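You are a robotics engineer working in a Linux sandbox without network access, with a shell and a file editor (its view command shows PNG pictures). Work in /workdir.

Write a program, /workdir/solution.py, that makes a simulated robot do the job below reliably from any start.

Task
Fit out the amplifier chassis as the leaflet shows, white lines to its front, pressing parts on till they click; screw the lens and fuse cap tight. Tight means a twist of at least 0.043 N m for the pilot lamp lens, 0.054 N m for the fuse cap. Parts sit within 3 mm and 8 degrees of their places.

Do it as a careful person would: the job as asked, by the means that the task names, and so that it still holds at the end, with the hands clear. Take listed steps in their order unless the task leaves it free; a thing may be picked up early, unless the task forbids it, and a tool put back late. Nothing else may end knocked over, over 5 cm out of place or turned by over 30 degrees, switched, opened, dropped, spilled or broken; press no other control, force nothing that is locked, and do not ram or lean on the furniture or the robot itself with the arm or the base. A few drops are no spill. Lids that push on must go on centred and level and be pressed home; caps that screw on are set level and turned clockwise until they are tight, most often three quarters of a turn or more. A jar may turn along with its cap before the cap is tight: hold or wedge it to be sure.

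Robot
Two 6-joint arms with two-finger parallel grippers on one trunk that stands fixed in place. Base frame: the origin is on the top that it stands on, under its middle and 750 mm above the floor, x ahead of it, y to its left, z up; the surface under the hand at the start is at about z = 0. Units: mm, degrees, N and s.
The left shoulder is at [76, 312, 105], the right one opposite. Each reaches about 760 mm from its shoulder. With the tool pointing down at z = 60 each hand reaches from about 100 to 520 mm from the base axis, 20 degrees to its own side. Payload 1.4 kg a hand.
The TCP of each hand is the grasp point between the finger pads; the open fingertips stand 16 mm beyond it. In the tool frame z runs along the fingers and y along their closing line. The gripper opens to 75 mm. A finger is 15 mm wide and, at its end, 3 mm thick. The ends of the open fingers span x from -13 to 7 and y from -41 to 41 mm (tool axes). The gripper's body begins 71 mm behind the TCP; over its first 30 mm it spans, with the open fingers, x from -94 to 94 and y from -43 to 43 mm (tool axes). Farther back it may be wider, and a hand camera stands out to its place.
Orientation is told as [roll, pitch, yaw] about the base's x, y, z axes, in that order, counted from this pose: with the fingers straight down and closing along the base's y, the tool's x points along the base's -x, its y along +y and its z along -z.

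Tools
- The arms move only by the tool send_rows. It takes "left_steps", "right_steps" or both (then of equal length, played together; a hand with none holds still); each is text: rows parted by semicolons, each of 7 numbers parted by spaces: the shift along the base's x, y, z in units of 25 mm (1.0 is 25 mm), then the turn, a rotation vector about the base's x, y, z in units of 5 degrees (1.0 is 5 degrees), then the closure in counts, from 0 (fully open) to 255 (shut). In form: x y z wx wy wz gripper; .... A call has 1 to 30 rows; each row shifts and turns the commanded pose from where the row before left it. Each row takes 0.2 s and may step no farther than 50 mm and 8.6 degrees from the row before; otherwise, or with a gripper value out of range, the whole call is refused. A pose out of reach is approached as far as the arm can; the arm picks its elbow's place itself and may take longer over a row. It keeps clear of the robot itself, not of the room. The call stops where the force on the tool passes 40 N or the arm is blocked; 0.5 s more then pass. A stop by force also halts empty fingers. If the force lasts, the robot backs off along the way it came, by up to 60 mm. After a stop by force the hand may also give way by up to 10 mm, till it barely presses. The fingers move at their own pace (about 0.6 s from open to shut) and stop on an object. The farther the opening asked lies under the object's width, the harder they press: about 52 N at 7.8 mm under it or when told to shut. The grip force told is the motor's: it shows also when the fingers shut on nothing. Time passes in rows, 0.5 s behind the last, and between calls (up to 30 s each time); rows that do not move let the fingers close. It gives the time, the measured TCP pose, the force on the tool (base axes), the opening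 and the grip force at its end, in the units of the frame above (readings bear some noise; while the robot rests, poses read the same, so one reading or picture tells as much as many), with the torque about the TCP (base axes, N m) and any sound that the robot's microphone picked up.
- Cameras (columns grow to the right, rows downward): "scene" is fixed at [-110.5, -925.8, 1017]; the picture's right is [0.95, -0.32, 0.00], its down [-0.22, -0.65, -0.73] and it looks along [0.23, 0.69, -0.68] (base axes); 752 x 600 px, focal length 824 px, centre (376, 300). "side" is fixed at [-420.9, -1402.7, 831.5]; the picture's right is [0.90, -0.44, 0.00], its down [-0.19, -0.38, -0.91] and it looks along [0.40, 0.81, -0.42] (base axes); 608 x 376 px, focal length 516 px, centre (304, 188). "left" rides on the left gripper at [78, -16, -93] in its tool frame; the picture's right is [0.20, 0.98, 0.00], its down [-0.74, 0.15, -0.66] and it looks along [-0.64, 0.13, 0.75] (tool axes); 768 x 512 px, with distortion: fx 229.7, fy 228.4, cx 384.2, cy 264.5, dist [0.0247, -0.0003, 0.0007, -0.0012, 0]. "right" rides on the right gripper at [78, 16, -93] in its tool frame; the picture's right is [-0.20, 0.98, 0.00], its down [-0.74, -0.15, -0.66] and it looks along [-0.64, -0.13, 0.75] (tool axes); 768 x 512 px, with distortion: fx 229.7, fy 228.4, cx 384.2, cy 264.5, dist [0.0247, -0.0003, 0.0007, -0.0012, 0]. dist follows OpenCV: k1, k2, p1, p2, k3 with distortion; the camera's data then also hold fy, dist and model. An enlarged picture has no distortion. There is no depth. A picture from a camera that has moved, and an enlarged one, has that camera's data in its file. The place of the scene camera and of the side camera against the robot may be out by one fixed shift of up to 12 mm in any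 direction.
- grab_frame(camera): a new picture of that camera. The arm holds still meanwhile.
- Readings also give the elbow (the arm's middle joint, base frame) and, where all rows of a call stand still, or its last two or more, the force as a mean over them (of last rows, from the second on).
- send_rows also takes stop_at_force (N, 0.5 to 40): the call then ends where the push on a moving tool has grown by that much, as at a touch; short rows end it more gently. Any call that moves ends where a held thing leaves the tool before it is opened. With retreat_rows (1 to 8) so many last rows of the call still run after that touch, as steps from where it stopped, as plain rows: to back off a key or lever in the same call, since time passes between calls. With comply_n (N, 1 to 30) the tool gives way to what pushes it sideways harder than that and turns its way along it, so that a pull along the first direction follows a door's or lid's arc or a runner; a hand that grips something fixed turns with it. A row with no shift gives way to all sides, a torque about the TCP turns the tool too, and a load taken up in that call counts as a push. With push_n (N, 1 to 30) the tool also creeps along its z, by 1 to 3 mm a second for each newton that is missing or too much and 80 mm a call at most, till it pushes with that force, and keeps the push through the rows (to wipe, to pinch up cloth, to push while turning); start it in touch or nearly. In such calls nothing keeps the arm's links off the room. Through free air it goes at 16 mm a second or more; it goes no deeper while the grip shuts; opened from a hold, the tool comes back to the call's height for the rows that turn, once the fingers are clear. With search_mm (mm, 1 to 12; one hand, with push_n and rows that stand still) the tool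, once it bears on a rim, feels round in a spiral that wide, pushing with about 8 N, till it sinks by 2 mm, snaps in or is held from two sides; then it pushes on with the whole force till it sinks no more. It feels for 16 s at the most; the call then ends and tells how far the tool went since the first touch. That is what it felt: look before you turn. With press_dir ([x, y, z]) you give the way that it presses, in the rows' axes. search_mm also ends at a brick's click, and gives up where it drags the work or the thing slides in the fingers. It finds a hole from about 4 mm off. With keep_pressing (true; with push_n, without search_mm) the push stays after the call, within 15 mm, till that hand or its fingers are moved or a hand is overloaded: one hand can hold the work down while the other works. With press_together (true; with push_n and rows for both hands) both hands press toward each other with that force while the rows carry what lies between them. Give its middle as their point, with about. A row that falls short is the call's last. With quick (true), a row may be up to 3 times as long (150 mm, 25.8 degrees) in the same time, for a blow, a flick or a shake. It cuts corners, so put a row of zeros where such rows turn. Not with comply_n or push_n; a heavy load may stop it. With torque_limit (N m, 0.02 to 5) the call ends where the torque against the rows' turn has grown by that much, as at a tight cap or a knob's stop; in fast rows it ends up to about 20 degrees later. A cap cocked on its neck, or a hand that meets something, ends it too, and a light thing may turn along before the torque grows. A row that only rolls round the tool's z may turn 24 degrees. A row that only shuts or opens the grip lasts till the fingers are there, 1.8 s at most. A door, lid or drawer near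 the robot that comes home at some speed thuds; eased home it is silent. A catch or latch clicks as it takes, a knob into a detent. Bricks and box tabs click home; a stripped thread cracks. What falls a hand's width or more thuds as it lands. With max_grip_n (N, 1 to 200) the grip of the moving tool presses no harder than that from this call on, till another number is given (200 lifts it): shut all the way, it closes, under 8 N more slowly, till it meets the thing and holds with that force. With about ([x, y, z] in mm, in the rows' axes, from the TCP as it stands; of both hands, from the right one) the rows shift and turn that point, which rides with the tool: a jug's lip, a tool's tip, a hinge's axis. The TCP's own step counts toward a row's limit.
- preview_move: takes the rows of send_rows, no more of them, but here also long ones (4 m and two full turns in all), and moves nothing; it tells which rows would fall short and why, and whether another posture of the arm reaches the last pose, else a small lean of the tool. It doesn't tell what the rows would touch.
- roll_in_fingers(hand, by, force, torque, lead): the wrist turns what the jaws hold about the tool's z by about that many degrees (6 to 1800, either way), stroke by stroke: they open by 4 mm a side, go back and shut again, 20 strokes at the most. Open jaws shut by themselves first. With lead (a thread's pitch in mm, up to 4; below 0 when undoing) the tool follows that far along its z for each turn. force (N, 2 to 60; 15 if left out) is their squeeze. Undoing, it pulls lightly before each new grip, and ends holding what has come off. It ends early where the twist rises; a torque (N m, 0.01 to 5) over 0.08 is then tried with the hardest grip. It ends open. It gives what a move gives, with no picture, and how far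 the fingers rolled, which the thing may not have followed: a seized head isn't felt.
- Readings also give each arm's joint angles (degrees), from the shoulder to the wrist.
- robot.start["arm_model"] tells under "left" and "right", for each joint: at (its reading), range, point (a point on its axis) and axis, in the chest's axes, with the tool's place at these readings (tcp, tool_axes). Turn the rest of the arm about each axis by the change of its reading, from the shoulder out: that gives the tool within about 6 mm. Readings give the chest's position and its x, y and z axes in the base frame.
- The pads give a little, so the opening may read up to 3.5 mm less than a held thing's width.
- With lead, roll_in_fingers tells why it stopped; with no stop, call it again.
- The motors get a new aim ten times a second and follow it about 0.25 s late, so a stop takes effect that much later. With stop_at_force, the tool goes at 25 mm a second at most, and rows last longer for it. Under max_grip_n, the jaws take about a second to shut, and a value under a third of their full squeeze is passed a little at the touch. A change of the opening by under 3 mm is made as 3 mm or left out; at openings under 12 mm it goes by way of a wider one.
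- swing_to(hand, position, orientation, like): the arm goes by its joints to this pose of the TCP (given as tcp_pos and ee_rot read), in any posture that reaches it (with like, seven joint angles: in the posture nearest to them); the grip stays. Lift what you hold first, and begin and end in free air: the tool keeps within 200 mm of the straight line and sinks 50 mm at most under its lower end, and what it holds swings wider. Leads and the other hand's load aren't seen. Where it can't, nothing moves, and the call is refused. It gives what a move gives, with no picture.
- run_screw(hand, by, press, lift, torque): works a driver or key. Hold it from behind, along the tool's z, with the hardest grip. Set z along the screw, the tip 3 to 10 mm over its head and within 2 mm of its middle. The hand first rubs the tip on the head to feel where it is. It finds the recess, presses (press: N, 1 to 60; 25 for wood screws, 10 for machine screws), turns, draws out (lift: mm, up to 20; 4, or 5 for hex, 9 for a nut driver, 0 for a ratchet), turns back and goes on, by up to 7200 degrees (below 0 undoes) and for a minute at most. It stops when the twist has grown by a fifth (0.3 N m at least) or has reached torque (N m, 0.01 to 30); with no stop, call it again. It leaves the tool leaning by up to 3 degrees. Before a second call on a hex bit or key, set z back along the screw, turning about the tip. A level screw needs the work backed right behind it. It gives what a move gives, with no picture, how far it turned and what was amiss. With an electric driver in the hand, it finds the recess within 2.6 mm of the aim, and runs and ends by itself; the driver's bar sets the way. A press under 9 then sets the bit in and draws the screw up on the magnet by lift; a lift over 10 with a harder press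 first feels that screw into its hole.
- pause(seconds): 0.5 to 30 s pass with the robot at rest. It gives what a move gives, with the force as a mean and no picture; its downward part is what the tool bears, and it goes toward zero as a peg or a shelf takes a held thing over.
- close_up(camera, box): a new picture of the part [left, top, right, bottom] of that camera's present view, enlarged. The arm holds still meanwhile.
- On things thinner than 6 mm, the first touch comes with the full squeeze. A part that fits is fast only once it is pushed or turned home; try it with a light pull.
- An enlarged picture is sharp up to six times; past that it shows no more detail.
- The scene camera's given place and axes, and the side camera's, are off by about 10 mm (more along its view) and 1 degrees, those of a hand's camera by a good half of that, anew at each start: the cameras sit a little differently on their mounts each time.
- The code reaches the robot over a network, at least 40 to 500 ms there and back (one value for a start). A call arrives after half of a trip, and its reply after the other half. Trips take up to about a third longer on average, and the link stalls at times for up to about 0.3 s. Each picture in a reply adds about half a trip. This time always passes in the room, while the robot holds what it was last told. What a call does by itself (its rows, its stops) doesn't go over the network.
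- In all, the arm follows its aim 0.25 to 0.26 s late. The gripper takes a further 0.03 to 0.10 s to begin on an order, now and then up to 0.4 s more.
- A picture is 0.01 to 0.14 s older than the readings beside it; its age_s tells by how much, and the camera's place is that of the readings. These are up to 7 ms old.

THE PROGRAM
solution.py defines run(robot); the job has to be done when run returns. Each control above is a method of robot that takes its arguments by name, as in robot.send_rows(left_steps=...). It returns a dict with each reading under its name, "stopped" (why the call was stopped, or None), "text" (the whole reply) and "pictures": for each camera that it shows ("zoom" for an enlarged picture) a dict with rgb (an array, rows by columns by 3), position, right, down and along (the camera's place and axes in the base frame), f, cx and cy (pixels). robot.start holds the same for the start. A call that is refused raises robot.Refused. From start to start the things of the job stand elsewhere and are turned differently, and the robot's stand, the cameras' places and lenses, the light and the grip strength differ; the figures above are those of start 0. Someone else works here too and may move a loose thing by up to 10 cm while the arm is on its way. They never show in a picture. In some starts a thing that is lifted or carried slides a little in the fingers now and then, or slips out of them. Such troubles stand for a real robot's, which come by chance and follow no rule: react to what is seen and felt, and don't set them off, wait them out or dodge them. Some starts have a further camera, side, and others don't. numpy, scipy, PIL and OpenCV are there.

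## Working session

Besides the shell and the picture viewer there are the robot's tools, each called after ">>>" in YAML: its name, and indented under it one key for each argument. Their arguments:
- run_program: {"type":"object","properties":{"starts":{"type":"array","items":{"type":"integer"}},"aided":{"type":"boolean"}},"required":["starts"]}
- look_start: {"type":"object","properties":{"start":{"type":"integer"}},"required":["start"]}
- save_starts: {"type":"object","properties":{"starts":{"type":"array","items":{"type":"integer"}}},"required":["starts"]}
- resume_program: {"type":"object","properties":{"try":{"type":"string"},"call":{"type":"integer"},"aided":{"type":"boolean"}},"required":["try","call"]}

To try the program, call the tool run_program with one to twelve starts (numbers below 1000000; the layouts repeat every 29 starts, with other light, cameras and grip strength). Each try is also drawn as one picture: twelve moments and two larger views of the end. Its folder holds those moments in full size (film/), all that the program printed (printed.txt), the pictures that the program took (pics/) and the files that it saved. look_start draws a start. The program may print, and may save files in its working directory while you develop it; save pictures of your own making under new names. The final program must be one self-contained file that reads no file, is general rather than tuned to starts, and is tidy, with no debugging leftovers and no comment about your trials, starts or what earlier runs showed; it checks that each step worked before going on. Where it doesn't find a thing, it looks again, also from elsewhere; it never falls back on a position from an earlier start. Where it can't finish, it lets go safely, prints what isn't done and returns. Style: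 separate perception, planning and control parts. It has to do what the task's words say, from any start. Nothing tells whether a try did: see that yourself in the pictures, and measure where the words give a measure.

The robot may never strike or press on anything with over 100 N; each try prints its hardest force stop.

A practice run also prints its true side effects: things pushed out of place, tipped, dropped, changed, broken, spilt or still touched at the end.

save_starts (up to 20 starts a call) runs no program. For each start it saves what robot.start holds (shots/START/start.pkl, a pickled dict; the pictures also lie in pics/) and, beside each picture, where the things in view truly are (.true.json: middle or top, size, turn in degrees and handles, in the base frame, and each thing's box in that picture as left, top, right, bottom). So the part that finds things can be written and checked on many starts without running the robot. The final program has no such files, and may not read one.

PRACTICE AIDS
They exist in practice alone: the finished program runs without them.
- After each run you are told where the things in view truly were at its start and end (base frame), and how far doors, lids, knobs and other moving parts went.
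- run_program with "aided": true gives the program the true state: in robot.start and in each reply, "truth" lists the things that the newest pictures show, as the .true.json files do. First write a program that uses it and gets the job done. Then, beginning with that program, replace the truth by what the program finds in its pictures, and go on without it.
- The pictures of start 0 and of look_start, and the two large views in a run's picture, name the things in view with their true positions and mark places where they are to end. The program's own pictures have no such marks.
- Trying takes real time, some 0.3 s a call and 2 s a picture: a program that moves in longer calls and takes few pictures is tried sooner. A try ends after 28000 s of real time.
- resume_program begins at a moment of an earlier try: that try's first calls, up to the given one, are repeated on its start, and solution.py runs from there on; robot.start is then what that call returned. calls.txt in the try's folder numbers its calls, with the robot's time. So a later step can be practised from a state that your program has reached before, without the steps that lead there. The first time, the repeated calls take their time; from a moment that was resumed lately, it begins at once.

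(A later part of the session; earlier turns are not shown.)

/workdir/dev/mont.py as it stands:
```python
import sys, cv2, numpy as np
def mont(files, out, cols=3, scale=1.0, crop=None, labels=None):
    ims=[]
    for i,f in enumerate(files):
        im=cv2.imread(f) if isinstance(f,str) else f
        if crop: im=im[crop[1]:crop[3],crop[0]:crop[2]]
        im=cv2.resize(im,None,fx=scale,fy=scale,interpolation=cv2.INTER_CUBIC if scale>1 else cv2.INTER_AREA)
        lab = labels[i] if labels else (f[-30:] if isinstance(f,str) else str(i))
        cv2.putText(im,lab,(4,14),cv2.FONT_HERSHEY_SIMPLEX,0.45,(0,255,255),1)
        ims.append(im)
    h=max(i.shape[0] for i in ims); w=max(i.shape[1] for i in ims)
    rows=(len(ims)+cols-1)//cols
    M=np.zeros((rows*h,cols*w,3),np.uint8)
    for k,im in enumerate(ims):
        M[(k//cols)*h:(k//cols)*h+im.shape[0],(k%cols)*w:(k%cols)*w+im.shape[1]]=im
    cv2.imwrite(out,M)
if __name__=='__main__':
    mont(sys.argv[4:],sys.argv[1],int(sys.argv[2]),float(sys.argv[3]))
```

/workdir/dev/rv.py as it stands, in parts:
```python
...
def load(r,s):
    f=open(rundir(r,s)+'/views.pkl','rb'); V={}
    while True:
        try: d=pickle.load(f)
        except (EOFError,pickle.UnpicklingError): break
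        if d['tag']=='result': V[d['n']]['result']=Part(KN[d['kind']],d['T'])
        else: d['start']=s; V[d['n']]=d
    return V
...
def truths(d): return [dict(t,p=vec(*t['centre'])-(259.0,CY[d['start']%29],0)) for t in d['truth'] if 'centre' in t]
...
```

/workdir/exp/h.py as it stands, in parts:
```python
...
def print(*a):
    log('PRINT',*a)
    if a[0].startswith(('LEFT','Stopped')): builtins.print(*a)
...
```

```bash
cd /workdir && cat exp/x8.py && cat src/d_scan.py && cat dev/rv.py && ls runs/044* 2>/dev/null | head -30; ls
```

```text
# small parts let fall over the bench, then recovered
CAP_REAL,STAGE_REAL=1900,700
N=START%12
FUSE_SPOTS=[(-35,-130,100),(-60,215,80),(-65,45,105),(-103,-60,100),(-30,-70,120),(-60,-120,100),(-70,300,60),(-35,-165,95),(-40,100,110),(-60,-5,100),(-100,150,70),(-60,-225,90)]
DROP_SPOTS=[(-35,-130,110),(-60,-225,85),(-40,-280,70),(-30,-75,115),(-60,-240,110),(-100,-170,90)]
OTHERS=[(14,BLACK_KNOB),(11,LENS),(12,CAP),(13,RED_KNOB)]
STAGES=[(10,FUSE,FUSE_SPOTS[N],0)]+[(*OTHERS[(N+i)%4],DROP_SPOTS[(N//2+i)%6],(45,0,30)[(N//4+i)%3]) for i in range(4)]
H.until=1e18; H.armed=False
@hook(Arm,'picture')
def _(old,arm,box=None):
    if time.time()>H.until: H.until=1e18; raise GiveUp('TIME')
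    return old(arm,box)
@hook(Job,'nudge')
def _(old,job,m,tool):
    p=m.part; log('  NUDGE way',m.place[:3,3]-p.T[:3,3],'tip',apply(tool,16*EZ),'z',tool[:3,2]*10,'true',true_of(p))
    old(job,m,tool); log('  NUDGED',tell(p),'true',true_of(p))
@hook(Job,'take')
def _(old,job,m,tool):
    t=true_of(m.part)
    if H.armed and m.seated and m.part.kind is not FUSE and t and t[2]<20 and norm(t[0]-m.part.middle)<8:
        m.part.fitted=True; raise GiveUp('RECOVERED')
    H.loud=m.part.lies_low
    try: old(job,m,tool)
    finally: H.loud=False
def let_fall(job,seat,spot,tilt):
    cell=job.cell
    for attempt in range(6):
        m=job.choose(seat); tool=job.approach(m)
        if tool is not None: break
    job.take(m,tool); arm,part=m.arm,m.part
    for inward in (0,0.2,0.4,0.6):
        at=vec(*spot)+inward*(part.T[:3,3]-spot)*(1,1,0)
        for yaw in (0,20,-20,45,-45,80,-80,120,-120):
          for way in (1,-1):
            T=turned(arm.tool,yaw*EZ,part.T[:3,3]); T=turned(T,way*tilt*T[:3,1],part.T[:3,3]); T=shifted(T,at-part.T[:3,3])
            if arm.reaches(T,6) and cell.clearance(arm,30).of_arm(arm.model.joints(T))>5:
                cell.travel(arm,arm.posture(T)); log('LET FALL',tell(part)); arm.release(arm.gap+14); arm.set_gap(0); arm.part=part
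                for p in job.loose(seat.kind):
                    if p is not part: p.fitted=True
                return
    raise GiveUp('nowhere to let fall')
@hook(Job,'run')
def _(old,job):
    cell=job.cell; cell.unfold(); seats=job.seats; results=[]
    for arm in cell.arms: cell.survey(arm)
    for arm in cell.arms: cell.complete_survey(arm)
    for i,kind,spot,tilt in STAGES:
        if time.time()-H.t0>CAP_REAL-150: break
        H.until=min(time.time()+STAGE_REAL,H.t0+CAP_REAL); seat=seats[i]; job.seats=[seat]; H.armed=False; t=H.t; how='?'
        try:
            job.whim=0.0; let_fall(job,seat,spot,tilt); H.armed=True; t=H.t
            try: job.recover(seat)
            except Setback as e: log('setback',e)
            how=[(tuple(int(v) for v in x[0]),x[2]) for x in [true_of(p) for p in job.loose(kind)] if x]; log('FELL',how)
            job.fill(seat); end='FITTED '+str(true_of(Part(kind,seat.pose(seat.home))))
        except (GiveUp,Setback) as e: end=str(e)
        H.until=1e18; log('RESULT',kind.name,how,end,f'{H.t-t:.0f}s'); builtins.print(kind.name,how,end,f'{H.t-t:.0f}s')
        job.finish()
    job.seats=[]


# ======================================================================================
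# Perception: how well a part in a given pose explains a picture
# ======================================================================================

# Mean and spread of warmth (log red/blue), greenness and log brightness; then the share of
# places where what lies behind or round it shows instead.
COLOURS = {
    "mat": ((-0.33, 0.04, 4.3), (0.09, 0.04, 0.7), 0), "table": ((0.16, 0.03, 4.8), (0.11, 0.04, 0.65), 0),
    "wood": ((0.62, 0.08, 4.4), (0.2, 0.05, 0.7), 0), "strip": ((0.9, -0.4, 3.8), (0.3, 0.15, 0.6), 0),
    "steel": ((0.05, 0.02, 4.6), (0.13, 0.04, 0.65), 0.3), "metal": ((0.1, 0.02, 4.9), (0.12, 0.04, 0.5), 0.1),
    "black": ((0.12, 0.02, 3.4), (0.11, 0.05, 0.4), 0.03), "hole": ((0.0, 0.02, 3.1), (0.2, 0.05, 0.5), 0.2),
    "anode": ((0.06, 0.02, 4.3), (0.11, 0.04, 0.4), 0.05), "mica": ((0.12, 0.02, 4.8), (0.13, 0.04, 0.45), 0.2),
    "mirror": ((0.1, 0.02, 4.3), (0.25, 0.05, 0.7), 0.4), "pins": ((0.1, 0.02, 4.2), (0.15, 0.05, 0.6), 0.4),
    "red": ((1.25, -0.55, 3.9), (0.3, 0.16, 0.5), 0.02), "blue": ((-1.05, -0.2, 4.1), (0.3, 0.1, 0.55), 0.02),
    "amber": ((1.35, 0.08, 4.3), (0.35, 0.12, 0.5), 0.02), "cream": ((0.27, 0.04, 4.9), (0.12, 0.04, 0.5), 0.05),
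    "glass": ((0.08, 0.02, 4.6), (0.15, 0.04, 0.5), 0.4)}
MATERIALS = list(COLOURS)


class Probes:
    """Points on a kind of part, in axes that turn with the viewer: x toward it, z along the part.

    Patches tell the colour that is to be expected, edges a line along their tangent. Their weights,
    area and length as seen, are tabled by the angle between the part's axis and the viewer."""

    STEP = 5.0

    def __init__(self, kind):
        self.heights = np.array([0.0] + [h + 1e-3 * i for i, (h, _, _) in enumerate(kind.outline)])
        self.radii = np.array([0.0] + [r for _, r, _ in kind.outline])
        angles = np.radians(np.arange(0, 181, self.STEP))
        self.ways = np.column_stack([np.sin(angles), 0 * angles, np.cos(angles)])
        patches, edges = [], []
        corners = [(0.0, 0.0, None)] + kind.outline
        for (h0, r0, _), (h1, r1, material) in zip(corners[:-1], corners[1:]):
            length = math.hypot(h1 - h0, r1 - r0)
            count = math.ceil(length / 7)
            for t in (np.arange(count) + 0.5) / count:
                h, r = h0 + t * (h1 - h0), r0 + t * (r1 - r0)
                for u in map(level, range(18, 360, 36)):
                    normal = (u * (h1 - h0) - EZ * (r1 - r0)) / length
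                    patches.append((r * u + h * EZ, normal, 0.63 * r * length / count, MATERIALS.index(material)))
            edges += self._sides(h0, r0, h1, r1, 1.0, {"pins": (1, 0.5, 0), "glass": ()}.get(material, (1,)))
            if r1 > 0 and material not in ("pins", "glass") and length > 1.5:
                edges += self._rim(h1, r1, 1.0)
        if kind.glass:
            low, high, r = kind.glass
            edges += self._sides(low, r, high, r, 0.6, (1,)) + self._rim(low, r, 0.4)
        points, normals, areas, materials = map(np.array, zip(*patches))
        weights = np.maximum(self.ways @ normals.T, 0) * areas * self._visible(points)
        used = weights.max(0) > 1
        self.patches, self.patch_weights, self.materials = self._padded(points[used]), weights[:, used].astype(np.float32), materials[used]
        points, tangents, lengths = map(np.array, zip(*edges))
        weights = np.sqrt(1.0001 - (self.ways @ tangents.T) ** 2) * lengths * self._visible(points)
        self.edges, self.edge_weights, self.tangents = self._padded(points), weights.astype(np.float32), tangents.astype(np.float32)

    @staticmethod
    def _padded(points):
        return np.column_stack([points, np.ones(len(points))]).astype(np.float32)

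    @staticmethod
    def _rim(h, r, strength):
        count = 8 if r < 7 else 14
        return [(r * u + h * EZ, cross(EZ, u), strength * 2 * math.pi * r / count) for u in map(level, np.arange(count) * 360 / count)]

    @staticmethod
    def _sides(h0, r0, h1, r1, strength, shares):
        if h1 - h0 < 2 or r0 - r1 > h1 - h0:
            return []
        count = math.ceil((h1 - h0) / 6)
        outs = {(math.sqrt(1 - s * s), sign * s, 0) for s in shares for sign in (1, -1)}
        return [((r0 + t * (r1 - r0)) * vec(*u) + (h0 + t * (h1 - h0)) * EZ, unit((r1 - r0) * vec(*u) + (h1 - h0) * EZ), strength * (h1 - h0) / count)
                for t in (np.arange(count) + 0.5) / count for u in sorted(outs)]

    def _visible(self, points):
        steps = np.geomspace(0.6, 90, 50)[:, None, None]
        seen = []
        for way in self.ways:
            p = points + steps * way
            seen.append(np.all(np.hypot(p[..., 0], p[..., 1]) > np.interp(p[..., 2], self.heights, self.radii, -1, -1) - 0.3, 0))
        return np.array(seen)


probes_of = functools.lru_cache(maxsize=None)(Probes)


def thin_edges(view):
    """One pixel wide edges, as the cosine and sine of twice their direction, fading where they are weak."""
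    smooth = np.log(view.blurred(1.1) + 14.0)
    gx, gy = (cv2.Sobel(smooth, -1, dx, 1 - dx, scale=0.125) for dx in (1, 0))
    mean = np.full((1, 3), 1 / 3, np.float32)
    a, b = cv2.transform(gy * gy - gx * gx, mean), cv2.transform(-2 * gx * gy, mean)
    power = np.hypot(a, b) + 1e-9
    nx, ny = cv2.polarToCart(None, cv2.phase(-a, -b) / 2)
    x, y = np.meshgrid(np.arange(view.width, dtype=np.float32), np.arange(view.height, dtype=np.float32))
    beside = np.maximum(*[cv2.remap(power, x + s * nx, y + s * ny, cv2.INTER_LINEAR) for s in (1, -1)])
    strength = (power > beside) * np.clip(np.log(power / 0.012 ** 2) / 3.2, 0, 1) / power
    return a * strength, b * strength


class Scan:
    """A picture made ready for finding parts at about a distance, against the room that is known."""

    CELL = 4
    BLURS = (2.4, 1.0, 0.4)

    def __init__(self, view, room, distance):
        self.view, self.scale = view, view.f[0] / distance
        self.size = (view.width // self.CELL, view.height // self.CELL)
        grid = (np.stack(np.meshgrid(*map(np.arange, self.size)), -1).reshape(-1, 2) + 0.5) * self.CELL
        solid, depth = (a.reshape(self.size[::-1]) for a in room.cast(view.eye, view.rays(grid)))
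        self.behind = np.array([MATERIALS.index(s.material) if s.material in COLOURS else -1 for s in room.solids])[solid]
        self.depth = depth.astype(np.float32)
        self.free = np.pad(np.ones(np.subtract(self.size[::-1], 2), np.float32), 1)
        self.cover(view.hand, 0.8)
        self.colour_maps = self._colour_maps()
        self.edge_maps = self._edge_maps()

    def cover(self, balls, spare=0.0):
        """Leaves out what these balls (x, y, z, radius) hide."""
        view = self.view
        c = apply(inv(view.T), balls[:, :3])
        for centre, ahead, radius in zip(view.pixels_of(c), c, balls[:, 3]):
            if ahead[2] > 0.5 * norm(ahead) > radius:
                size = (radius + spare) * view.f[0] * norm(ahead) / ahead[2] ** 2
                cv2.circle(self.free, tuple(int(v) for v in centre / self.CELL), round(size / self.CELL), 0, -1)

    def _colour_maps(self):
        """For each material, how much better it explains each place than the room behind does."""
        r, g, b = np.log(cv2.resize(self.view.rgb, self.size, interpolation=cv2.INTER_AREA).astype(np.float32) + 8).transpose(2, 0, 1)
        colour = np.stack([r - b, g - (r + b) / 2, (r + g + b) / 3], -1)
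        mat = (self.behind == 0) & (self.free > 0) & (colour[..., 0] < -0.12)
        if mat.sum() > 500:
            colour[..., :2] -= np.clip(np.median(colour[mat], 0) - COLOURS["mat"][0], -0.12, 0.12)[:2]
        odds = np.array([(1 + np.sum(((colour - np.float32(mean)) / np.float32(spread)) ** 2, -1) / 5) ** -4 / np.prod(spread)
                         for mean, spread, _ in COLOURS.values()])
        room = np.take_along_axis(odds, np.maximum(self.behind, 0)[None], 0)[0]
        room = np.where(self.behind < 0, 0.5 * odds[MATERIALS.index("table")] + 0.3 * odds[MATERIALS.index("black")] + 6, room) + 0.5
        shares = np.float32([share for _, _, share in COLOURS.values()])[:, None, None]
        return (np.clip(np.log((1 - shares) * (odds + 0.5) / room + shares), -2.5, 2.5) * self.free).astype(np.float32).reshape(-1, self.size[0])

    def _edge_maps(self):
        free = cv2.resize(self.free, (self.view.width, self.view.height))
        a, b = thin_edges(self.view)
        thin, maps = cv2.merge([a * free, b * free]), []
        for blur in self.BLURS:
            sigma = max(0.9, blur * self.scale)
            shrink = 2 ** int(min(2, math.log2(max(1, sigma / 1.2))))
            small = cv2.resize(thin, None, fx=1 / shrink, fy=1 / shrink, interpolation=cv2.INTER_AREA)
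            field = cv2.GaussianBlur(small, (0, 0), sigma / shrink) * (2.5 * sigma)
            field /= np.maximum(1, np.hypot(field[..., :1], field[..., 1:]) ** 0.7)
            maps.append((shrink, field))
        return maps

    def _look(self, points, frames, slack=6.0):
        """The pixels of probes, their own directions, and whether nothing known hides them by more than slack."""
        c = points @ frames
        n = c[..., :2] / np.maximum(c[..., 2:], 5)
        pixels = n * np.float32(self.view.f) + np.float32(self.view.centre)
        cells = np.clip(pixels / self.CELL - 0.5, 0, np.float32(self.size) - 1)
        reach = c[..., 2] * np.sqrt(1 + n[..., 0] ** 2 + n[..., 1] ** 2)
        seen = cv2.remap(self.free, cells, None, cv2.INTER_NEAREST) * (cv2.remap(self.depth, cells, None, cv2.INTER_NEAREST) > reach - slack)
        return pixels, cells, n, seen

    def worth(self, spots):
        """How well the picture shows what is round each spot; zero if it does not."""
        seen = self.whiteness(spots[:, None] + 25 * np.array([EX, -EX, EY, -EY, 0 * EX]))[1]
        return seen[:, 4] * seen.mean(1) ** 3 * unit(self.view.eye - spots)[:, 2] / np.linalg.norm(self.view.eye - spots, axis=1)

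    def evidence(self, kind, middles, axes, sharpness):
        """For many poses of a part: how much the picture speaks for each, and the share of its surface
        and the length of its edges that are in sight."""
        probes, view = probes_of(kind), self.view
        toward = unit(view.eye - middles)
        row = np.rint(np.degrees(np.arccos(np.clip(np.sum(axes * toward, 1), -1, 1))) / probes.STEP).astype(int)
        side = unit(np.cross(axes, toward + 1e-6 * EX))
        frames = np.float32(np.stack([np.cross(side, axes), side, axes, middles - axes * kind.length / 2 - view.eye], 1) @ view.T[:3, :3])
        slack = min(6.0, 0.7 * kind.radius)
        _, cells, _, seen = self._look(probes.patches, frames, slack)
        cells[..., 1] += probes.materials * self.size[1]
        weights = probes.patch_weights[row]
        colours = np.sum(cv2.remap(self.colour_maps, cells, None, cv2.INTER_LINEAR) * seen * weights, 1)
        shown = np.sum(seen * weights, 1) / weights.sum(1)
        pixels, _, n, seen = self._look(probes.edges, frames, slack)
        t = probes.tangents @ frames[:, :3]
        dx, dy = t[..., 0] - n[..., 0] * t[..., 2], t[..., 1] - n[..., 1] * t[..., 2]
        shrink, field = self.edge_maps[sharpness]
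        found = cv2.remap(field, pixels / shrink - 0.5, None, cv2.INTER_LINEAR)
        along = (found[..., 0] * (dx * dx - dy * dy) + found[..., 1] * 2 * dx * dy) / (dx * dx + dy * dy + 1e-6)
        lengths = seen * probes.edge_weights[row]
        lines = np.sum((along - (0.3, 0.22, 0.15)[sharpness]) * lengths, 1)
        return lines + (0.08, 0.06, 0.03)[sharpness] * max(1.0, 9 / kind.radius) * colours, shown, lengths.sum(1)

    def whiteness(self, points):
        """The logarithm of the weakest colour at points, and whether they are in sight."""
        local = np.float32(apply(inv(self.view.T), points.reshape(len(points), -1, 3)))
        pixels, _, _, seen = self._look(local, np.eye(3, dtype=np.float32))
        white = np.log(self.view.sample(pixels, self.view.rgb).min(-1) + 10.0)
        return white.reshape(points.shape[:-1]), seen.reshape(points.shape[:-1])
exec(open('/workdir/dev/lib.py').read())
KN={k.name:k for k in KINDS}
def rundir(r,s): return f'/workdir/runs/{r:03d}_start{s}'
@functools.lru_cache(maxsize=2)
def load(r,s):
    f=open(rundir(r,s)+'/views.pkl','rb'); V={}
    while True:
        try: d=pickle.load(f)
        except (EOFError,pickle.UnpicklingError): break
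        if d['tag']=='result': V[d['n']]['result']=Part(KN[d['kind']],d['T'])
        else: d['start']=s; V[d['n']]=d
    return V
def parts_of(d):
    P=[]
    for n,T,l,f in d['parts']:
        p=Part(KN[n],T); p.line_seen,p.fitted=l,f; P.append(p)
    return P
def scan_from(d,without='same'):
    v=thaw(d); P=parts_of(d); w=d['without'] if without=='same' else without
    fy=300*(1 if d['arm']=='left' else -1)-CY[d['start']%29]
    room=Room(floors()+fixtures()+furniture()+[leaflet_solid(leaflet_pose(150,20,0)),block((-251,-147,fy-118,fy+118),35),post(vec(-199,fy,130),58)]+[so for i,p in enumerate(P) if i!=w and not (callable(w) and w(p)) for so in p.solids()])
    return Scan(v,room,norm(v.eye-d['target']))
def truths(d): return [dict(t,p=vec(*t['centre'])-(259.0,CY[d['start']%29],0)) for t in d['truth'] if 'centre' in t]
def label(im,s,c=(0,255,255)): cv2.putText(im,str(s),(2,12),0,0.42,c); return im
def sheet(ims,cols,path):
    h,w=ims[0].shape[:2]; ims=[cv2.resize(i,(w,h)) for i in ims]; ims+= [np.zeros_like(ims[0])]*(-len(ims)%cols)
    cv2.imwrite(path,np.vstack([np.hstack(ims[i:i+cols]) for i in range(0,len(ims),cols)]))
R27=[147,148,149,152,153,155,156,157,159,163,164,165]
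runs/044_start300:
calls.txt
ck_285.pkl
ck_99.pkl
film
film.png
log.txt
pics
printed.txt
solution.py
views.pkl

runs/044_start301:
calls.txt
ck_128.pkl
ck_334.pkl
ck_381.pkl
ck_410.pkl
film
film.png
log.txt
pics
printed.txt
solution.py
views.pkl

runs/044_start302:
calls.txt
ck_184.pkl
ck_230.pkl
b.sh
bak
dev
exp
l.sh
pics
runs
shots
solution.py
src
start0
v
```

```bash
cd /workdir && for s in 300 301 302 303 304 305 306 307 308 309 310 311; do echo "== $s"; grep -h "RESULT" runs/044_start$s/log.txt | cut -c1-200; done; grep -l "lens" runs/044_start*/log.txt | head -0; python - <<'E'
exec(open('/workdir/dev/rv.py').read())
for s in range(300,312):
    V=load(44,s)
    for n,d in V.items():
        ts=[t for t in truths(d) if 'lens' in t['name']]
        if ts:
            t=ts[0]
            tl=t.get('tilt',t.get('tilt_deg',None))
            if n==min(V): print(t.keys())
            break
E
```

```text
== 300
 269   600 RESULT fuse [((-32, -129, 75), 0)] TIME 426s
 413   934 RESULT black knob [((-54, -138, 69), 98)] RECOVERED 303s
== 301
 290   576 RESULT fuse [] TIME 427s
 365   712 RESULT pilot lamp lens [((-188, -113, 8), 0)] no way is found to take a pilot lamp lens 106s
 386   747 RESULT fuse cap [((-59, -225, 22), 0)] RECOVERED 16s
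 492   963 RESULT red knob [((-48, -243, 20), 100)] RECOVERED 186s
== 302
 168   278 RESULT fuse [((-33, 174, 62), 90)] FITTED (array([ -59., -160.,   75.]), 67.0, 0) 147s
 211   353 RESULT fuse cap [((-68, -250, 19), 90)] RECOVERED 53s
 252   432 RESULT red knob [((-38, -280, 18), 0)] RECOVERED 53s
 343   580 RESULT black knob [((-5, -57, 69), 98)] RECOVERED 122s
 478   902 RESULT pilot lamp lens [((-36, -229, 17), 139)] TIME 295s
== 303
 177   315 RESULT fuse [((-101, -60, 25), 0)] FITTED (array([ -59., -161.,   75.]), 24.0, 0) 171s
 277   494 RESULT red knob [((-30, -260, 19), 98)] RECOVERED 155s
 299   533 RESULT black knob [((-37, -278, 18), 0)] RECOVERED 22s
 442   811 RESULT pilot lamp lens [((-1, -61, 67), 180)] TIME 248s
== 304
 252   491 RESULT fuse [((-28, -69, 75), 0)] TIME 323s
 277   542 RESULT black knob [((-38, -277, 18), 0)] RECOVERED 25s
 280   558 RESULT pilot lamp lens ? the right arm is held up 7s
 345   692 RESULT fuse cap [((-85, -222, 19), 89)] RECOVERED 104s
 391   800 RESULT red knob [((-98, -172, 18), 0)] no way is found to take a red knob 78s
== 305
 175   322 RESULT fuse [((-63, -134, 62), 90)] FITTED (array([ -59., -160.,   75.]), -123.0, 180) 144s
 195   367 RESULT pilot lamp lens [((-17, -283, 17), 0)] RECOVERED 19s
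 216   409 RESULT fuse cap [((-27, -78, 72), 0)] RECOVERED 19s
 273   514 RESULT red knob [((-35, -229, 18), 0)] FITTED (array([ -35., -229.,   18.]), -115.0, 0) 77s
 441   826 RESULT black knob [((-100, -171, 18), 0)] the black knob could not be fitted 286s
== 306
 142   214 RESULT fuse [((-60, 317, 12), 90)] FITTED (array([ -59., -160.,   75.]), -34.0, 180) 71s
 164   260 RESULT fuse cap [((-32, -71, 72), 0)] RECOVERED 22s
 261   419 RESULT red knob [((-36, -271, 18), 180)] RECOVERED 131s
 328   538 RESULT black knob [((-149, -195, 10), 98)] RECOVERED 97s
 464   839 RESULT pilot lamp lens [((-59, -143, 68), 90)] TIME 263s
== 307
 211   413 RESULT fuse [((-35, -80, 75), 0)] FITTED (array([ -59., -160.,   75.]), -15.0, 0) 242s
 232   463 RESULT red knob [((-29, -78, 68), 0)] RECOVERED 17s
 318   648 RESULT black knob [((49, -302, 19), 98)] RECOVERED 158s
 354   738 RESULT pilot lamp lens [((-100, -176, 17), 0)] RECOVERED 49s
 377   784 RESULT fuse cap [((-34, -195, 72), 0)] RECOVERED 19s
== 308
  90   160 RESULT fuse ? nowhere to let fall 10s
 163   295 RESULT black knob [((-16, -278, 19), 98)] RECOVERED 94s
 209   399 RESULT pilot lamp lens [((-98, -167, 17), 0)] no way is found to take a pilot lamp lens 80s
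 231   447 RESULT fuse cap [((-34, -132, 72), 0)] RECOVERED 25s
 339   656 RESULT red knob [((64, -238, 18), 0)] FITTED (array([-100.,  343.,   18.]), 1.0, 0) 182s
== 309
  92   146 RESULT fuse ? nowhere to let fall 9s
 233   432 RESULT pilot lamp lens [((-87, -257, 17), 139)] TIME 250s
 354   650 RESULT fuse cap [((-197, -172, 10), 89)] RECOVERED 170s
 400   734 RESULT red knob [((-57, -140, 69), 98)] RECOVERED 57s
== 310
 260   513 RESULT fuse [((-88, 171, 25), 0)] TIME 359s
 308   617 RESULT fuse cap [((-100, -174, 22), 0)] RECOVERED 82s
 336   674 RESULT red knob [((-46, -140, 68), 0)] RECOVERED 26s
 358   722 RESULT black knob [((-60, -222, 18), 0)] RECOVERED 24s
 509   978 RESULT pilot lamp lens [] TIME 230s
== 311
 313   539 RESULT fuse [((-57, -223, 25), 0)] TIME 398s
 365   655 RESULT red knob [((-103, -176, 18), 0)] RECOVERED 92s
 425   762 RESULT black knob [((-10, -154, 69), 98)] RECOVERED 85s
 604  1019 RESULT pilot lamp lens [] TIME 236s
dict_keys(['name', 'centre', 'size', 'yaw', 'tilt', 'foot_top_z', 'p'])
dict_keys(['name', 'centre', 'size', 'yaw', 'tilt', 'foot_top_z', 'p'])
dict_keys(['name', 'centre', 'size', 'yaw', 'tilt', 'foot_top_z', 'p'])
dict_keys(['name', 'centre', 'size', 'yaw', 'tilt', 'foot_top_z', 'p'])
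dict_keys(['name', 'centre', 'size', 'yaw', 'tilt', 'foot_top_z', 'p'])
dict_keys(['name', 'centre', 'size', 'yaw', 'tilt', 'foot_top_z', 'p'])
dict_keys(['name', 'centre', 'size', 'yaw', 'tilt', 'foot_top_z', 'p'])
dict_keys(['name', 'centre', 'size', 'yaw', 'tilt', 'foot_top_z', 'p'])
dict_keys(['name', 'centre', 'size', 'yaw', 'tilt', 'foot_top_z', 'p'])
dict_keys(['name', 'centre', 'size', 'yaw', 'tilt', 'foot_top_z', 'p'])
dict_keys(['name', 'centre', 'size', 'yaw', 'tilt', 'foot_top_z', 'p'])
dict_keys(['name', 'centre', 'size', 'yaw', 'tilt', 'foot_top_z', 'p'])
```

```bash
cd /workdir && cat dev/t130.py; cat dev/lib.py | head -40; grep -n "def true_of" -A14 exp/*.py dev/*.py | head -40; cat b.sh
```

```text
import sys
ARGS=sys.argv[1:]; sys.argv=['x']
exec(open('/workdir/dev/p1.py').read().split("if __name__")[0])
ground=Ground()
def rest(p):
    k=p.kind; q=placed(k,p.middle,EZ if p.tilt<40 else unit(level(heading(p.axis))-k.droop*EZ),p.T[:3,0]); return shifted(q.T,-ground.gap(k,q.middle[None],q.axis[None])[0]*EZ)
def chain(s,k,si,x,y,h,axis=None):
    arms,parts=setup_truth(s); seats=seats_in_order(); seat=seats[si]
    parts=[Part(t.kind,t.pose(t.home)) for t in seats[:si]]+[p for p in parts if p.kind in (LENS,CAP,BLACK_KNOB,RED_KNOB) and p.kind is not k and norm((p.middle-(x,y,0))[:2])>30]
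    ax=unit(level(h)-k.droop*EZ) if axis is None else axis
    p=placed(k,vec(x,y,100),ax,EZ if axis is None else EX); p.T=shifted(p.T,-ground.gap(k,p.middle[None],p.axis[None])[0]*EZ); out=[]; t=time.time()
    for step in range(6):
        def pl(spare=12): return [Planner({a:Room(floors()+fixtures()+furniture()+[leaflet_solid(leaflet_pose(150,20,0))]+[so for o in parts for so in o.solids()]+a.stand()+arms[1-i].solids()) for i,a in enumerate(arms)},ground,p,seat,0.0,spare)]
        if p.lies_low:
            o=[]
            for T in [placed(k,p.middle,w*p.axis,EZ).T for w in (1,-1)]: p.T=T; o.append((pl()[0].to_seat().cost,T))
            p.T=min(o,key=lambda o:o[0])[1]
        m=next_move(pl()); how='usual'
        if m is None: m=next_move(pl(),[Planner.nudged_free]); how='nudge'
        if m is None: m=next_move([x.reach_in(e) for e in (0,1) for x in pl(12)]); how='r12'
        if m is None: m=next_move([x.reach_in(e) for e in (0,1) for x in pl(7)]); how='r7'
        if m is None: m=next_move(pl(),[Planner.nudged_anyhow]); how='anyhow'
        if m is None: out.append('NO MOVE'); break
        g=m.grip; tip=apply(g,vec(7,0,16)),apply(g,vec(-8,0,16)); low=min(tip,key=lambda q:apply(p.T,q)[2])
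        p.nudges+=[(p.middle,EX)]*(m.stroke is not None); p.history.append(p.T); p.T=m.place if m.seated or m.stroke is not None or k is FUSE else rest(Part(k,m.place)); tt=Part(k,m.place).tilt; out.append(f'{how}:{m.arm.name[0]}{m.cost:.0f} L{angle_between(g[:3,2],-EZ):.0f} h{low[2]:.0f}>'+('SEAT' if m.seated else f'{p.middle.round().astype(int)}t{tt:.0f}'))
        if m.seated or time.time()-t>25: break
    print(s,k.name,(x,y,h),*out,f'{time.time()-t:.0f}s',flush=True)
if ARGS[0]=='fuse':
    for s,x,y,h in [(19,-30,-157,0),(7,-60,215,30),(7,-30,30,90),(0,-70,300,60),(0,-60,95,0),(18,-150,100,45),(18,-20,-80,120),(0,-60,-215,0),(19,-105,50,10)]: chain(s,FUSE,10,x,y,h)
else:
    for k,si in ((BLACK_KNOB,14),(CAP,12),(LENS,11)):
        for s,x,y in (((0,-40,-280),) if ARGS[0]=='other' else ((19,-30,-130),)):
            chain(s,k,si,x,y,30); chain(s,k,si,x,y,200); chain(s,k,si,x,y,0,-EZ)
import pickle,sys,glob,json,os,time
for _f in sorted(glob.glob('/workdir/src/*.py')): exec(compile(open(_f).read(),_f,'exec'))
sys.path.insert(0,'/workdir/dev')
from mont import mont
np.set_printoptions(precision=2,suppress=True,linewidth=170)
def loadlog(d):
    L=pickle.load(open(d+'/log.pkl','rb'))
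    return L
def getview(d,i,L=None):
    L=L or loadlog(d); p=dict(L[i]); p['rgb']=cv2.imread(f'{d}/p{i:03d}.jpg')[...,::-1]; v=View(p); v.meta=L[i]; return v
def picview(d,name):
    p=json.load(open(f'{d}/pics/{name}.json')); p['rgb']=cv2.imread(f'{d}/pics/{name}.png')[...,::-1]; return View(p)
def rectify(v,z,x0,x1,y0,y1,s=2,grid=50):
    X,Y=np.meshgrid(np.arange(x1,x0,-1/s),np.arange(y1,y0,-1/s),indexing='ij')
    px=v.project(np.stack([X,Y,np.full_like(X,z)],-1)); im=v.sample(px,v.rgb); im[~v.inside(px,0)]=0
    im=np.ascontiguousarray(im[...,::-1]).astype(np.uint8)
    if grid:
        for x in range(-1000,1000,grid):
            if x0<x<x1: r=int((x1-x)*s); im[r,::4]=(0,255,255); cv2.putText(im,str(x),(0,r-2),0,0.35,(0,255,255))
            if y0<x<y1: c=int((y1-x)*s); im[::4,c]=(0,255,255); cv2.putText(im,str(x),(c+1,im.shape[0]-3),0,0.35,(0,255,255))
    return im
def bgr(v): return np.ascontiguousarray(v.rgb[...,::-1]).astype(np.uint8)
def dots(im,px,c=(0,255,0),s=1):
    for p in np.asarray(px).reshape(-1,2):
        if np.all(np.abs(p)<5000): cv2.circle(im,(int((p[0]*s-0.5)*8),int((p[1]*s-0.5)*8)),6,c,-1,cv2.LINE_AA,3)
def thaw(d):
    v=View.__new__(View); v.__dict__.update({k:x for k,x in d.items() if k!='jpg'})
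    v.rgb=cv2.imdecode(d['jpg'],1)[...,::-1].copy()
    s=Shot.__new__(Shot); s.__dict__.update(d['shot']); v.shot=s; return v
def data(d):
    return pickle.load(open(d+'/data.pkl','rb'))
def views(d,tag=None,arm=None):
    return [thaw(v) for v in data(d)['views'] if (tag is None or v['tag']==tag) and (arm is None or v.get('arm')==arm)]
SURVEY={int(os.path.dirname(f).split('start')[1]):os.path.dirname(f) for f in sorted(glob.glob('/workdir/runs/01[0-2]_start*/data.pkl'))}
CY={0:100,1:200,2:100,3:200,4:200,5:200,6:200,7:50,8:100,9:200,10:100,11:150,12:200,13:200,14:150,15:50,16:100,17:100,18:150,19:200,20:200,21:200,22:200,23:150,24:100,25:100,26:100,27:50,28:150}
def truth(s):
    out={}
    T=list(data(SURVEY[s])['truth']) if s in SURVEY else []
    for f in glob.glob(f'/workdir/shots/{s}/pics/*.true.json'): T+=json.load(open(f))['things']
    for t in T:
exp/h.py:30:def true_of(part):
exp/h.py-31-    ts=[(vec(*t['centre'])-(259.0,CYS[START%29],0),t) for t in H.truth if t['name'].startswith(NAMES[part.kind]) and 'centre' in t]
exp/h.py-32-    if not ts: return None
exp/h.py-33-    p,t=min(ts,key=lambda x:norm(x[0]-part.middle)); return p,t['yaw']-90,t['tilt']
exp/h.py-34-def tell(part):
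exp/h.py-35-    s=f"{part.kind.name[:9]} {re.sub(' +',' ',str(part.middle))} t{part.tilt:.1f}"+(f" l{heading(part.T[:3,0]):.0f}{'' if part.line_seen else '?'}" if part.kind.line else ''); t=true_of(part)
exp/h.py-36-    if t and norm(t[0]-part.middle)<25: s+=f" | err {re.sub(' +',' ',str(part.middle-t[0]))} t{t[2]}"+(f" dl{wrap(heading(part.T[:3,0])-t[1]):.0f}" if part.kind.line and t[2]<30 else '')
exp/h.py-37-    return s
exp/h.py-38-def keep(view,tag,**more):
exp/h.py-39-    d={k:v for k,v in view.__dict__.items() if k!='rgb'}; H.n+=1
exp/h.py-40-    d.update(more,tag=tag,n=H.n,call=H.calls,shot=dict(view.shot.__dict__),truth=H.truth,jpg=cv2.imencode('.jpg',view.rgb[...,::-1],[cv2.IMWRITE_JPEG_QUALITY,95])[1],
exp/h.py-41-             parts=[(p.kind.name,p.T.copy(),p.line_seen,p.fitted) for p in H.job.cell.parts])
exp/h.py-42-    pickle.dump(d,_pk); _pk.flush(); return f'#{H.n}'
exp/h.py-43-class _P(pickle.Pickler):
exp/h.py-44-    def persistent_id(s,o):
--
exp/prim.py:58:def true_of(cell,part):
exp/prim.py-59-    ts=[t for t in cell.robot.last if t['name'].startswith(NAMES[part.kind])]
exp/prim.py-60-    t=min(ts,key=lambda t:norm(vec(*t['centre'])-(259.3,cell.cy,0)-part.middle)); return vec(*t['centre'])-(259.3,cell.cy,0),t['yaw']-90,t['tilt']
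exp/prim.py-61-def truefix(cell,arm,part,n=4):
exp/prim.py-62-    d=[];h=[]; T0=arm.tool
exp/prim.py-63-    for i in range(n):
exp/prim.py-64-        if i: arm.glide(shifted(T0,3*level(i*120)+0.3*i*EZ),3)
exp/prim.py-65-        part.T=arm.tool@arm.G; arm.picture((300,150,480,270)); p,y,_=true_of(cell,part); d.append(p-part.middle); h.append(wrap(y-heading(part.T[:3,0])))
exp/prim.py-66-    d=np.mean(d,0); h=np.mean(h); print('  truefix',d,round(h,1))
exp/prim.py-67-    arm.G=inv(arm.tool)@shifted(turned(arm.tool@arm.G,EZ*h,part.middle),d)
exp/prim.py-68-def put(arm,goal,up,keyed=True):
exp/prim.py-69-    P=arm.tool@arm.G
exp/prim.py-70-    R=goal[:3,:3] if keyed else rot(EZ*heading(P[:3,0]))
exp/prim.py-71-    return pose(R,goal[:3,3]+up*EZ)@inv(arm.G)
exp/prim.py-72-def unload(arm):
#!/bin/sh
# ./b.sh NAME: src + logging harness + exp/NAME.py ; ./b.sh alone: the deliverable
if [ -z "$1" ]; then cat src/*.py > solution.py; else cat src/*.py exp/h.py exp/$1.py > solution.py; fi; python -c "import ast;ast.parse(open('solution.py').read())"
```

```bash
cd /workdir && for s in 300 304 310 311; do echo "== $s"; awk '/FELL/{f++} f==1' runs/044_start$s/log.txt | awk '/RESULT/{exit} 1' | cut -c1-150 | grep -v "^ *$" | head -24; done; sed -n 44,110p exp/h.py | cut -c1-220
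```

```text
== 300
  99   187 FELL [((-32, -129, 75), 0)]
  99   187 SEAT fuse holder fuse cpu 47 mem 345 real 388
  99   187  TAKE right park c55.2 [-78.6 -163.5 62.3] t90 lean78 h14 gap6 tool19>12 to [33. -393.9 12.1] t90
 102   194   again #19 cam0.6 True moved 6.4 like 0.44 fuse [ -80.7 -157.5 62.9] t90.0
 104   199     glide 1 tcp[-88.5 -157.1 83.3] F[-1.2 0.5 -0.2] Mz-0.01 gap17.8 g0 aim[2.2 -1. 1.4]
 105   200     glide 1 tcp[-84.6 -160. 77.9] F[-1.3 -0.1 0.4] Mz-0.05 gap17.8 g0 aim[0.3 0.3 -0.7]
 105   200     settle 0.9/0.2 > 0.9/0.2 in 0
 106   202     glide 1 tcp[-85.3 -160.7 75.1] F[-0.5 0. -0.4] Mz0.01 gap17.8 g0 aim[0.8 1. -1.9]
 107   203   grip moved [-1.7 -0.1 2. ] foot[-79.2 -173.4 62.9] t90.0 F[-1.9 0.3 3.1] Mz0.00 gap0.0 g41 aim[2.6 1.1 -3.9]
 108   204   release foot[-79.2 -173.4 62.9] t90.0 F[-1.9 0.3 3.1] Mz0.00 gap0.0 g41 aim[2.6 1.1 -3.9] moved [1.1 0.5 -2.2]
 108   204 PRINT fuse: the fingers did not close on the fuse
 109   206    get_clear left [-0.4 0.3 0.1]
 110   209    get_clear right [13. 0.7 35.9]
 110   209  TAKE right SEAT c18.5 [-80.7 -157.5 62.9] t90 lean45 h31 gap6 tool45>45 to [-59. -160. 66.] t0
 113   214   again #20 unplaced cam0.0 False moved 0.0 like -0.00 fuse [ -80.7 -157.5 62.9] t90.0
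 113   214  SEARCH fuse [-80.7 -157.5 62.9]
 116   220  searched True ['fuse [ -79.2 -163.6 62.6] t90.0']
 116   220   replan
 116   220  SEARCH fuse [-80.7 -157.5 62.9]
 122   227  searched True ['fuse [-78.4 -23.7 62.3] t90.0']
 122   227  TAKE right park c53.4 [-78.4 -23.7 62.3] t90 lean78 h20 gap6 tool12>12 to [-19. -245. 12.1] t90
 125   237   again #24 cam0.2 False moved 0.0 like 0.02 fuse [-78.4 -23.7 62.3] t90.0
 125   237  SEARCH fuse [-78.4 -23.7 62.3]
 128   248    crept 1.5/0.2
== 304
  98   173 FELL [((-28, -69, 75), 0)]
  98   173 SEAT fuse holder fuse cpu 46 mem 322 real 375
  98   173  TAKE right SEAT c20.6 [-77.9 18.1 62.5] t90 lean45 h33 gap6 tool45>45 to [-59. -160. 66.] t0
 102   186    model moved [2.1 3.1 4.7]
 103   186   again #19 cam0.2 True moved 7.7 like 0.56 fuse [-80.3 24.9 65.2] t101.0
 103   186   replan
 103   186  TAKE left park c52.6 [-80.3 24.9 65.2] t101 lean90 h16 gap6 tool11>0 to [-103. -231.1 12.1] t90
 107   202   again #20 cam0.3 True moved 5.4 like 0.51 fuse [-78.9 20.7 62.1] t90.0
 109   206     glide 1 tcp[-79.1 21.3 82.9] F[-0.9 0. 0.2] Mz0.02 gap18.2 g0 aim[0.6 -0.2 0.3]
 110   207     glide 1 tcp[-77.7 20.6 75.5] F[-1.2 1.3 0.2] Mz0.02 gap18.2 g0 aim[-1.1 0.7 -0.3]
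 110   207     settle 1.3/0.4 > 1.3/0.4 in 0
 111   208     glide 1 tcp[-77.6 20.4 74.8] F[0. -1.1 4.6] Mz0.03 gap18.1 g0 aim[-1.2 0.8 -3.5]
 112   210   grip moved [1.8 -0.2 0. ] foot[-79. 36.7 62.1] t90.0 F[-0.7 -0.9 3.9] Mz-0.02 gap0.0 g42 aim[-3. 1. -3.5]
 113   211   release foot[-79. 36.7 62.1] t90.0 F[-0.7 -0.9 3.9] Mz-0.02 gap0.0 g42 aim[-3. 1. -3.5] moved [-4.6 0.6 0.4]
 113   211 PRINT fuse: the fingers did not close on the fuse
 114   214    get_clear left [1.3 -0.1 28.7]
 115   216    get_clear right [-0.2 0. -0.1]
 115   216  TAKE left park c58.5 [-78.9 20.7 62.1] t90 lean90 h23 gap6 tool0>0 to [-103. -231.1 12.1] t90
 118   220   again #21 cam0.2 True moved 5.6 like 0.40 fuse [-78.8 26.3 62.5] t90.0
 120   223     glide 1 tcp[-79.1 20.6 85.1] F[-0.1 0.2 -0.8] Mz0.04 gap18.1 g0 aim[0.6 -1.5 -1.5]
 121   224     glide 1 tcp[-78.8 19.3 76. ] F[-0.2 0.2 0.9] Mz0.05 gap18.1 g0 aim[-0. 0. -0.3]
 121   224     settle 0.3/0.2 > 0.3/0.2 in 0
 122   226     glide 1 tcp[-78.6 19.1 75. ] F[-0.5 0.8 4.3] Mz0.01 gap18.1 g0 aim[-0.2 0.2 -3.3]
 123   227   grip moved [0.6 -0.2 -0.2] foot[-78.7 42.3 62.5] t90.0 F[0.1 -0.6 3. ] Mz-0.01 gap0.0 g44 aim[-0.8 0.4 -3.2]
== 310
 102   162 FELL [((-88, 171, 25), 0)]
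 102   162 SEAT fuse holder fuse cpu 46 mem 332 real 388
 102   162  TAKE left ROLL c4.2 [-78.9 67.8 62.7] t90 lean88 h-10 gap0 tool10>10 to [-78.7 33.1 62.7] t90
 105   169   again #20 cam0.4 True moved 0.9 like 0.55 fuse [-79.7 67.7 62.9] t90.0
 106   171   NUDGE way [0.9 -50.6 -0.2] tip [-87.1 93.9 64.3] z [-1.7 0.3 -9.8] true (array([-88., 171.,  25.]), -180.0, 0)
 107   173     glide 1 tcp[-83.6 93.5 89.3] F[-0.8 -0.4 -0.8] Mz0.00 gap0.0 g38 aim[0.7 -0.5 -1.3]
 108   174     glide 1 tcp[-83.6 93.2 79.6] F[0.8 0.1 1. ] Mz-0.01 gap0.0 g38 aim[-0.7 0.2 0.4]
 108   174     settle 0.8/0.3 > 0.8/0.3 in 0
 111   190     glide 4 tcp[-84. 88.9 78.4] F[0.8 0. 0. ] Mz0.03 gap0.0 g39 aim[-0.3 4.3 1.6]
 112   192     glide 1 tcp[-81.9 88.5 96.8] F[-0.2 0.2 -1.1] Mz-0.02 gap0.0 g38 aim[1.4 -0.2 1.4]
 112   192    get_clear left [2.1 -0.4 18.3]
 114   192   again #21 cam0.4 True moved 3.4 like 0.67 fuse [-79.6 20.3 61.9] t90.0
 114   192   NUDGED fuse [-79.6 20.3 61.9] t90.0 true (array([-88., 171.,  25.]), -180.0, 0)
 114   192  TAKE left park c54.3 [-79.6 20.3 61.9] t90 lean78 h25 gap6 tool12>12 to [-79. 340. 12.1] t90
 117   201   again #22 cam0.4 True moved 0.5 like 0.51 fuse [-79.2 20.3 62.1] t90.0
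 119   205     glide 1 tcp[-78.9 9.1 85.3] F[0.5 0.1 0.6] Mz0.04 gap17.9 g0 aim[-0.4 0.9 -0.5]
 120   206     glide 1 tcp[-78.9 11. 77.2] F[-0.4 -0.7 3.7] Mz0.00 gap17.9 g0 aim[-0.3 0.6 -0.3]
 120   206     settle 0.7/0.3 > 0.7/0.3 in 0
 121   207     glide 1 tcp[-79.1 10.3 76.7] F[1.3 -2. 5.7] Mz-0.03 gap17.9 g0 aim[-0. 1.5 -3.7]
 122   208   grip moved [1.3 -0. 0.1] foot[-79.2 36.3 62.1] t90.0 F[0.6 -0.8 6.1] Mz0.02 gap0.0 g39 aim[-1.3 1.5 -3.9]
 123   209   release foot[-79.2 36.3 62.1] t90.0 F[0.6 -0.8 6.1] Mz0.02 gap0.0 g39 aim[-1.3 1.5 -3.9] moved [3.3 0.1 -0. ]
 123   209 PRINT fuse: the fingers did not close on the fuse
 124   212    get_clear left [-4.5 -4.2 24.4]
 125   214    get_clear right [0.3 0.3 0. ]
== 311
 102   157 FELL [((-57, -223, 25), 0)]
 102   157 SEAT fuse holder fuse cpu 48 mem 324 real 336
 102   157  TAKE right SEAT c18.9 [-47.5 -216.3 16.3] t73 lean45 h33 gap6 tool31>45 to [-59. -160. 66.] t0
 105   159   again #20 unplaced cam0.0 True moved 4.6 like 0.62 fuse [ -44.9 -215.9 12.5] t90.0 | err [ 12.1 7.1 -12.5] t0
 105   159   replan
 105   159  TAKE left ROLL c-2.0 [-44.9 -215.9 12.5] t90 lean96 h20 gap0 tool13>13 to [-28. -212.3 12.5] t90
 109   176   again #21 cam0.2 False moved 0.0 like 0.00 fuse [ -44.9 -215.9 12.5] t90.0 | err [ 12.1 7.1 -12.5] t0
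 110   180    get_clear left [-1.3 0.3 23.7]
 111   181   sight from [-27. 54. 205.7]
 113   181   again #22 cam0.2 False moved 0.0 like -0.53 fuse [ -44.9 -215.9 12.5] t90.0 | err [ 12.1 7.1 -12.5] t0
 115   184  SEARCH fuse [-44.9 -215.9 12.5]
 128   202   again #26 cam0.4 False moved 0.0 like 0.18 fuse [ 105.9 -180.1 10. ] t90.0
 131   205   again #27 unplaced cam0.0 False moved 0.0 like 0.00 fuse [ 105.9 -180.1 10. ] t90.0
 135   212  searched True ['fuse [-78.1 -28.8 62.7] t90.0']
 135   212   replan
 135   212  TAKE right SEAT c24.0 [-78.1 -28.8 62.7] t90 lean45 h33 gap6 tool45>45 to [-59. -160. 66.] t0
 140   225   again #29 cam0.1 True moved 8.1 like 0.53 fuse [-82.5 -34.2 66.8] t106.3
 140   225   replan
 140   225  TAKE left park c52.9 [-82.5 -34.2 66.8] t106 lean105 h13 gap6 tool1>15 to [-81.1 287. 12.1] t90
 142   241    travel off 5.3/0.5 4s [-53.6 -11.1 115.8 78. -0.3 28.6] [-54.5 -10. 115.4 77.6 -0.2 28.2]
 144   241   again #30 cam0.3 True moved 3.6 like 0.28 fuse [-80.3 -31.6 67.7] t114.2
 146   244     glide 1 tcp[-79.7 -37.2 90. ] F[0.9 0.8 1.2] Mz0.00 gap17.8 g0 aim[-0.2 1.2 -0.5]
 147   245     glide 1 tcp[-78.9 -34.5 81.7] F[0.1 -0.3 0.8] Mz0.01 gap17.8 g0 aim[-1. -0.2 -0.2]
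 147   245     settle 1.0/0.2 > 1.0/0.2 in 0
    def persistent_id(s,o):
        if isinstance(o,Spy): return 'robot'
        if isinstance(o,Kind): return 'kind:'+o.name
        if isinstance(o,Ground): return 'ground'
        if isinstance(o,type) and globals().get(o.__name__) is o and o.__module__==Spy.__module__: return o.__name__
class _U(pickle.Unpickler):
    def persistent_load(s,n):
        if n.startswith('kind:'): return next(k for k in KINDS if k.name==n[5:])
        return s.spy if n=='robot' else Ground() if n=='ground' else globals()[n]
def checkpoint(): _P(open(f'ck_{H.calls}.pkl','wb')).dump((H.calls,H.job))
def restore(robot,path):
    u=_U(open(path,'rb')); u.spy=Spy(robot); H.calls,H.job=u.load(); H.job.cell.__dict__.setdefault('mirages',[])
    for p in H.job.cell.parts: p.__dict__.setdefault('doubts',0); p.__dict__.setdefault('nudges',[])
    return H.job
def hook(owner,name):
    def deco(f):
        old=owner[name] if isinstance(owner,dict) else getattr(owner,name)
        def new(*a,**k): return f(old,*a,**k)
        owner.__setitem__(name,new) if isinstance(owner,dict) else setattr(owner,name,new)
    return deco
def st(arm):
    r=arm.reply; T=arm.tool; A=arm.aimed
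    s=f"F{vec(*r[arm.name+'_force'])} Mz{r[arm.name+'_moment'][2]:.2f} gap{arm.gap:.1f} g{r[arm.name+'_gripper_force']:.0f} aim{A[:3,3]-T[:3,3]}"
    return re.sub(' +',' ',(f"foot{arm.part.T[:3,3]} t{arm.part.tilt:.1f} " if arm.part else f"tcp{T[:3,3]} ")+s).replace('[ ','[')
G=globals()
@hook(Cell,'scan_of')
def _(old,cell,arm,whole,view,target,without=None):
    s=old(cell,arm,whole,view,target,without); s.tag=keep(view,'scan',arm=arm.name,target=target,placed=whole.placed,without=next((i for i,p in enumerate(cell.parts) if p is without),None))
    s.tag+=('' if whole.placed else ' unplaced')+f' cam{norm(whole.eye-arm.model.camera(whole.shot)[:3,3]):.1f}'; return s
@hook(Cell,'overview')
def _(old,cell,arm):
    T=arm.tool; v=old(cell,arm); d=arm.tool[:3,3]-T[:3,3]
    if norm(d)>1.5 and not cell.unseen[arm.name]: log('   model moved',d)
    return v
@hook(G,'find_again')
def _(old,part,scan,ground,others):
    m=part.middle; r=old(part,scan,ground,others); log('  again',scan.tag,r,f'moved {norm(part.middle-m):.1f} like {likeness(part,[scan]):.2f}',tell(part)); pickle.dump(dict(tag='result',n=H.n,kind=part.kind.name,T=part.
@hook(G,'find_in_hand')
def _(old,part,tool,scan):
    m=part.middle; r=old(part,tool,scan); log('  inhand',scan.tag,'SLID' if r else '','by',part.middle-m,f'like {likeness(part,[scan]):.2f}',tell(part)); pickle.dump(dict(tag='result',n=H.n,kind=part.kind.name,T=part.T),
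@hook(G,'find_in_place')
def _(old,part,scans):
    r=old(part,scans); log('  inplace',scans[0].tag,r,f'like {likeness(part,scans):.2f}',tell(part)); pickle.dump(dict(tag='result',n=H.n,kind=part.kind.name,T=part.T),_pk); return r
@hook(Cell,'get_sight_of')
def _(old,cell,arm,part):
    r=old(cell,arm,part)
    if r: log('  sight from',apply(arm.tool,arm.lens[:3,3])-part.middle)
    return r
@hook(Cell,'survey')
def _(old,cell,arm):
    n=len(cell.parts); old(cell,arm); log('SURVEY',arm.name,arm.model.x[:6],'leaflet',None if cell.leaflet is None else vec(*cell.leaflet[:2,3],heading(cell.leaflet[:3,0])),'missing',{k.name:c for k,c in cell.missing().i
    for p in cell.parts[n:]: log('    ',tell(p),f'sc{p.score:.0f}')
@hook(Cell,'search')
def _(old,cell,kind,near,*a,**k):
    log(' SEARCH',kind.name,near); before=list(cell.parts); r=old(cell,kind,near,*a,**k); log(' searched',r,[tell(p) for p in cell.parts if p not in before]); return r
@hook(Job,'fill')
def _(old,job,seat):
    checkpoint(); log('SEAT',seat.name,seat.kind.name,usage()); old(job,seat)
@hook(Job,'take')
def _(old,job,m,tool): old(job,m,tool); log('  taken',st(m.arm))
@hook(Job,'nudge')
def _(old,job,m,tool):
    H.loud=True
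    try: old(job,m,tool)
    finally: H.loud=False
@hook(Job,'approach')
def _(old,job,m):
```

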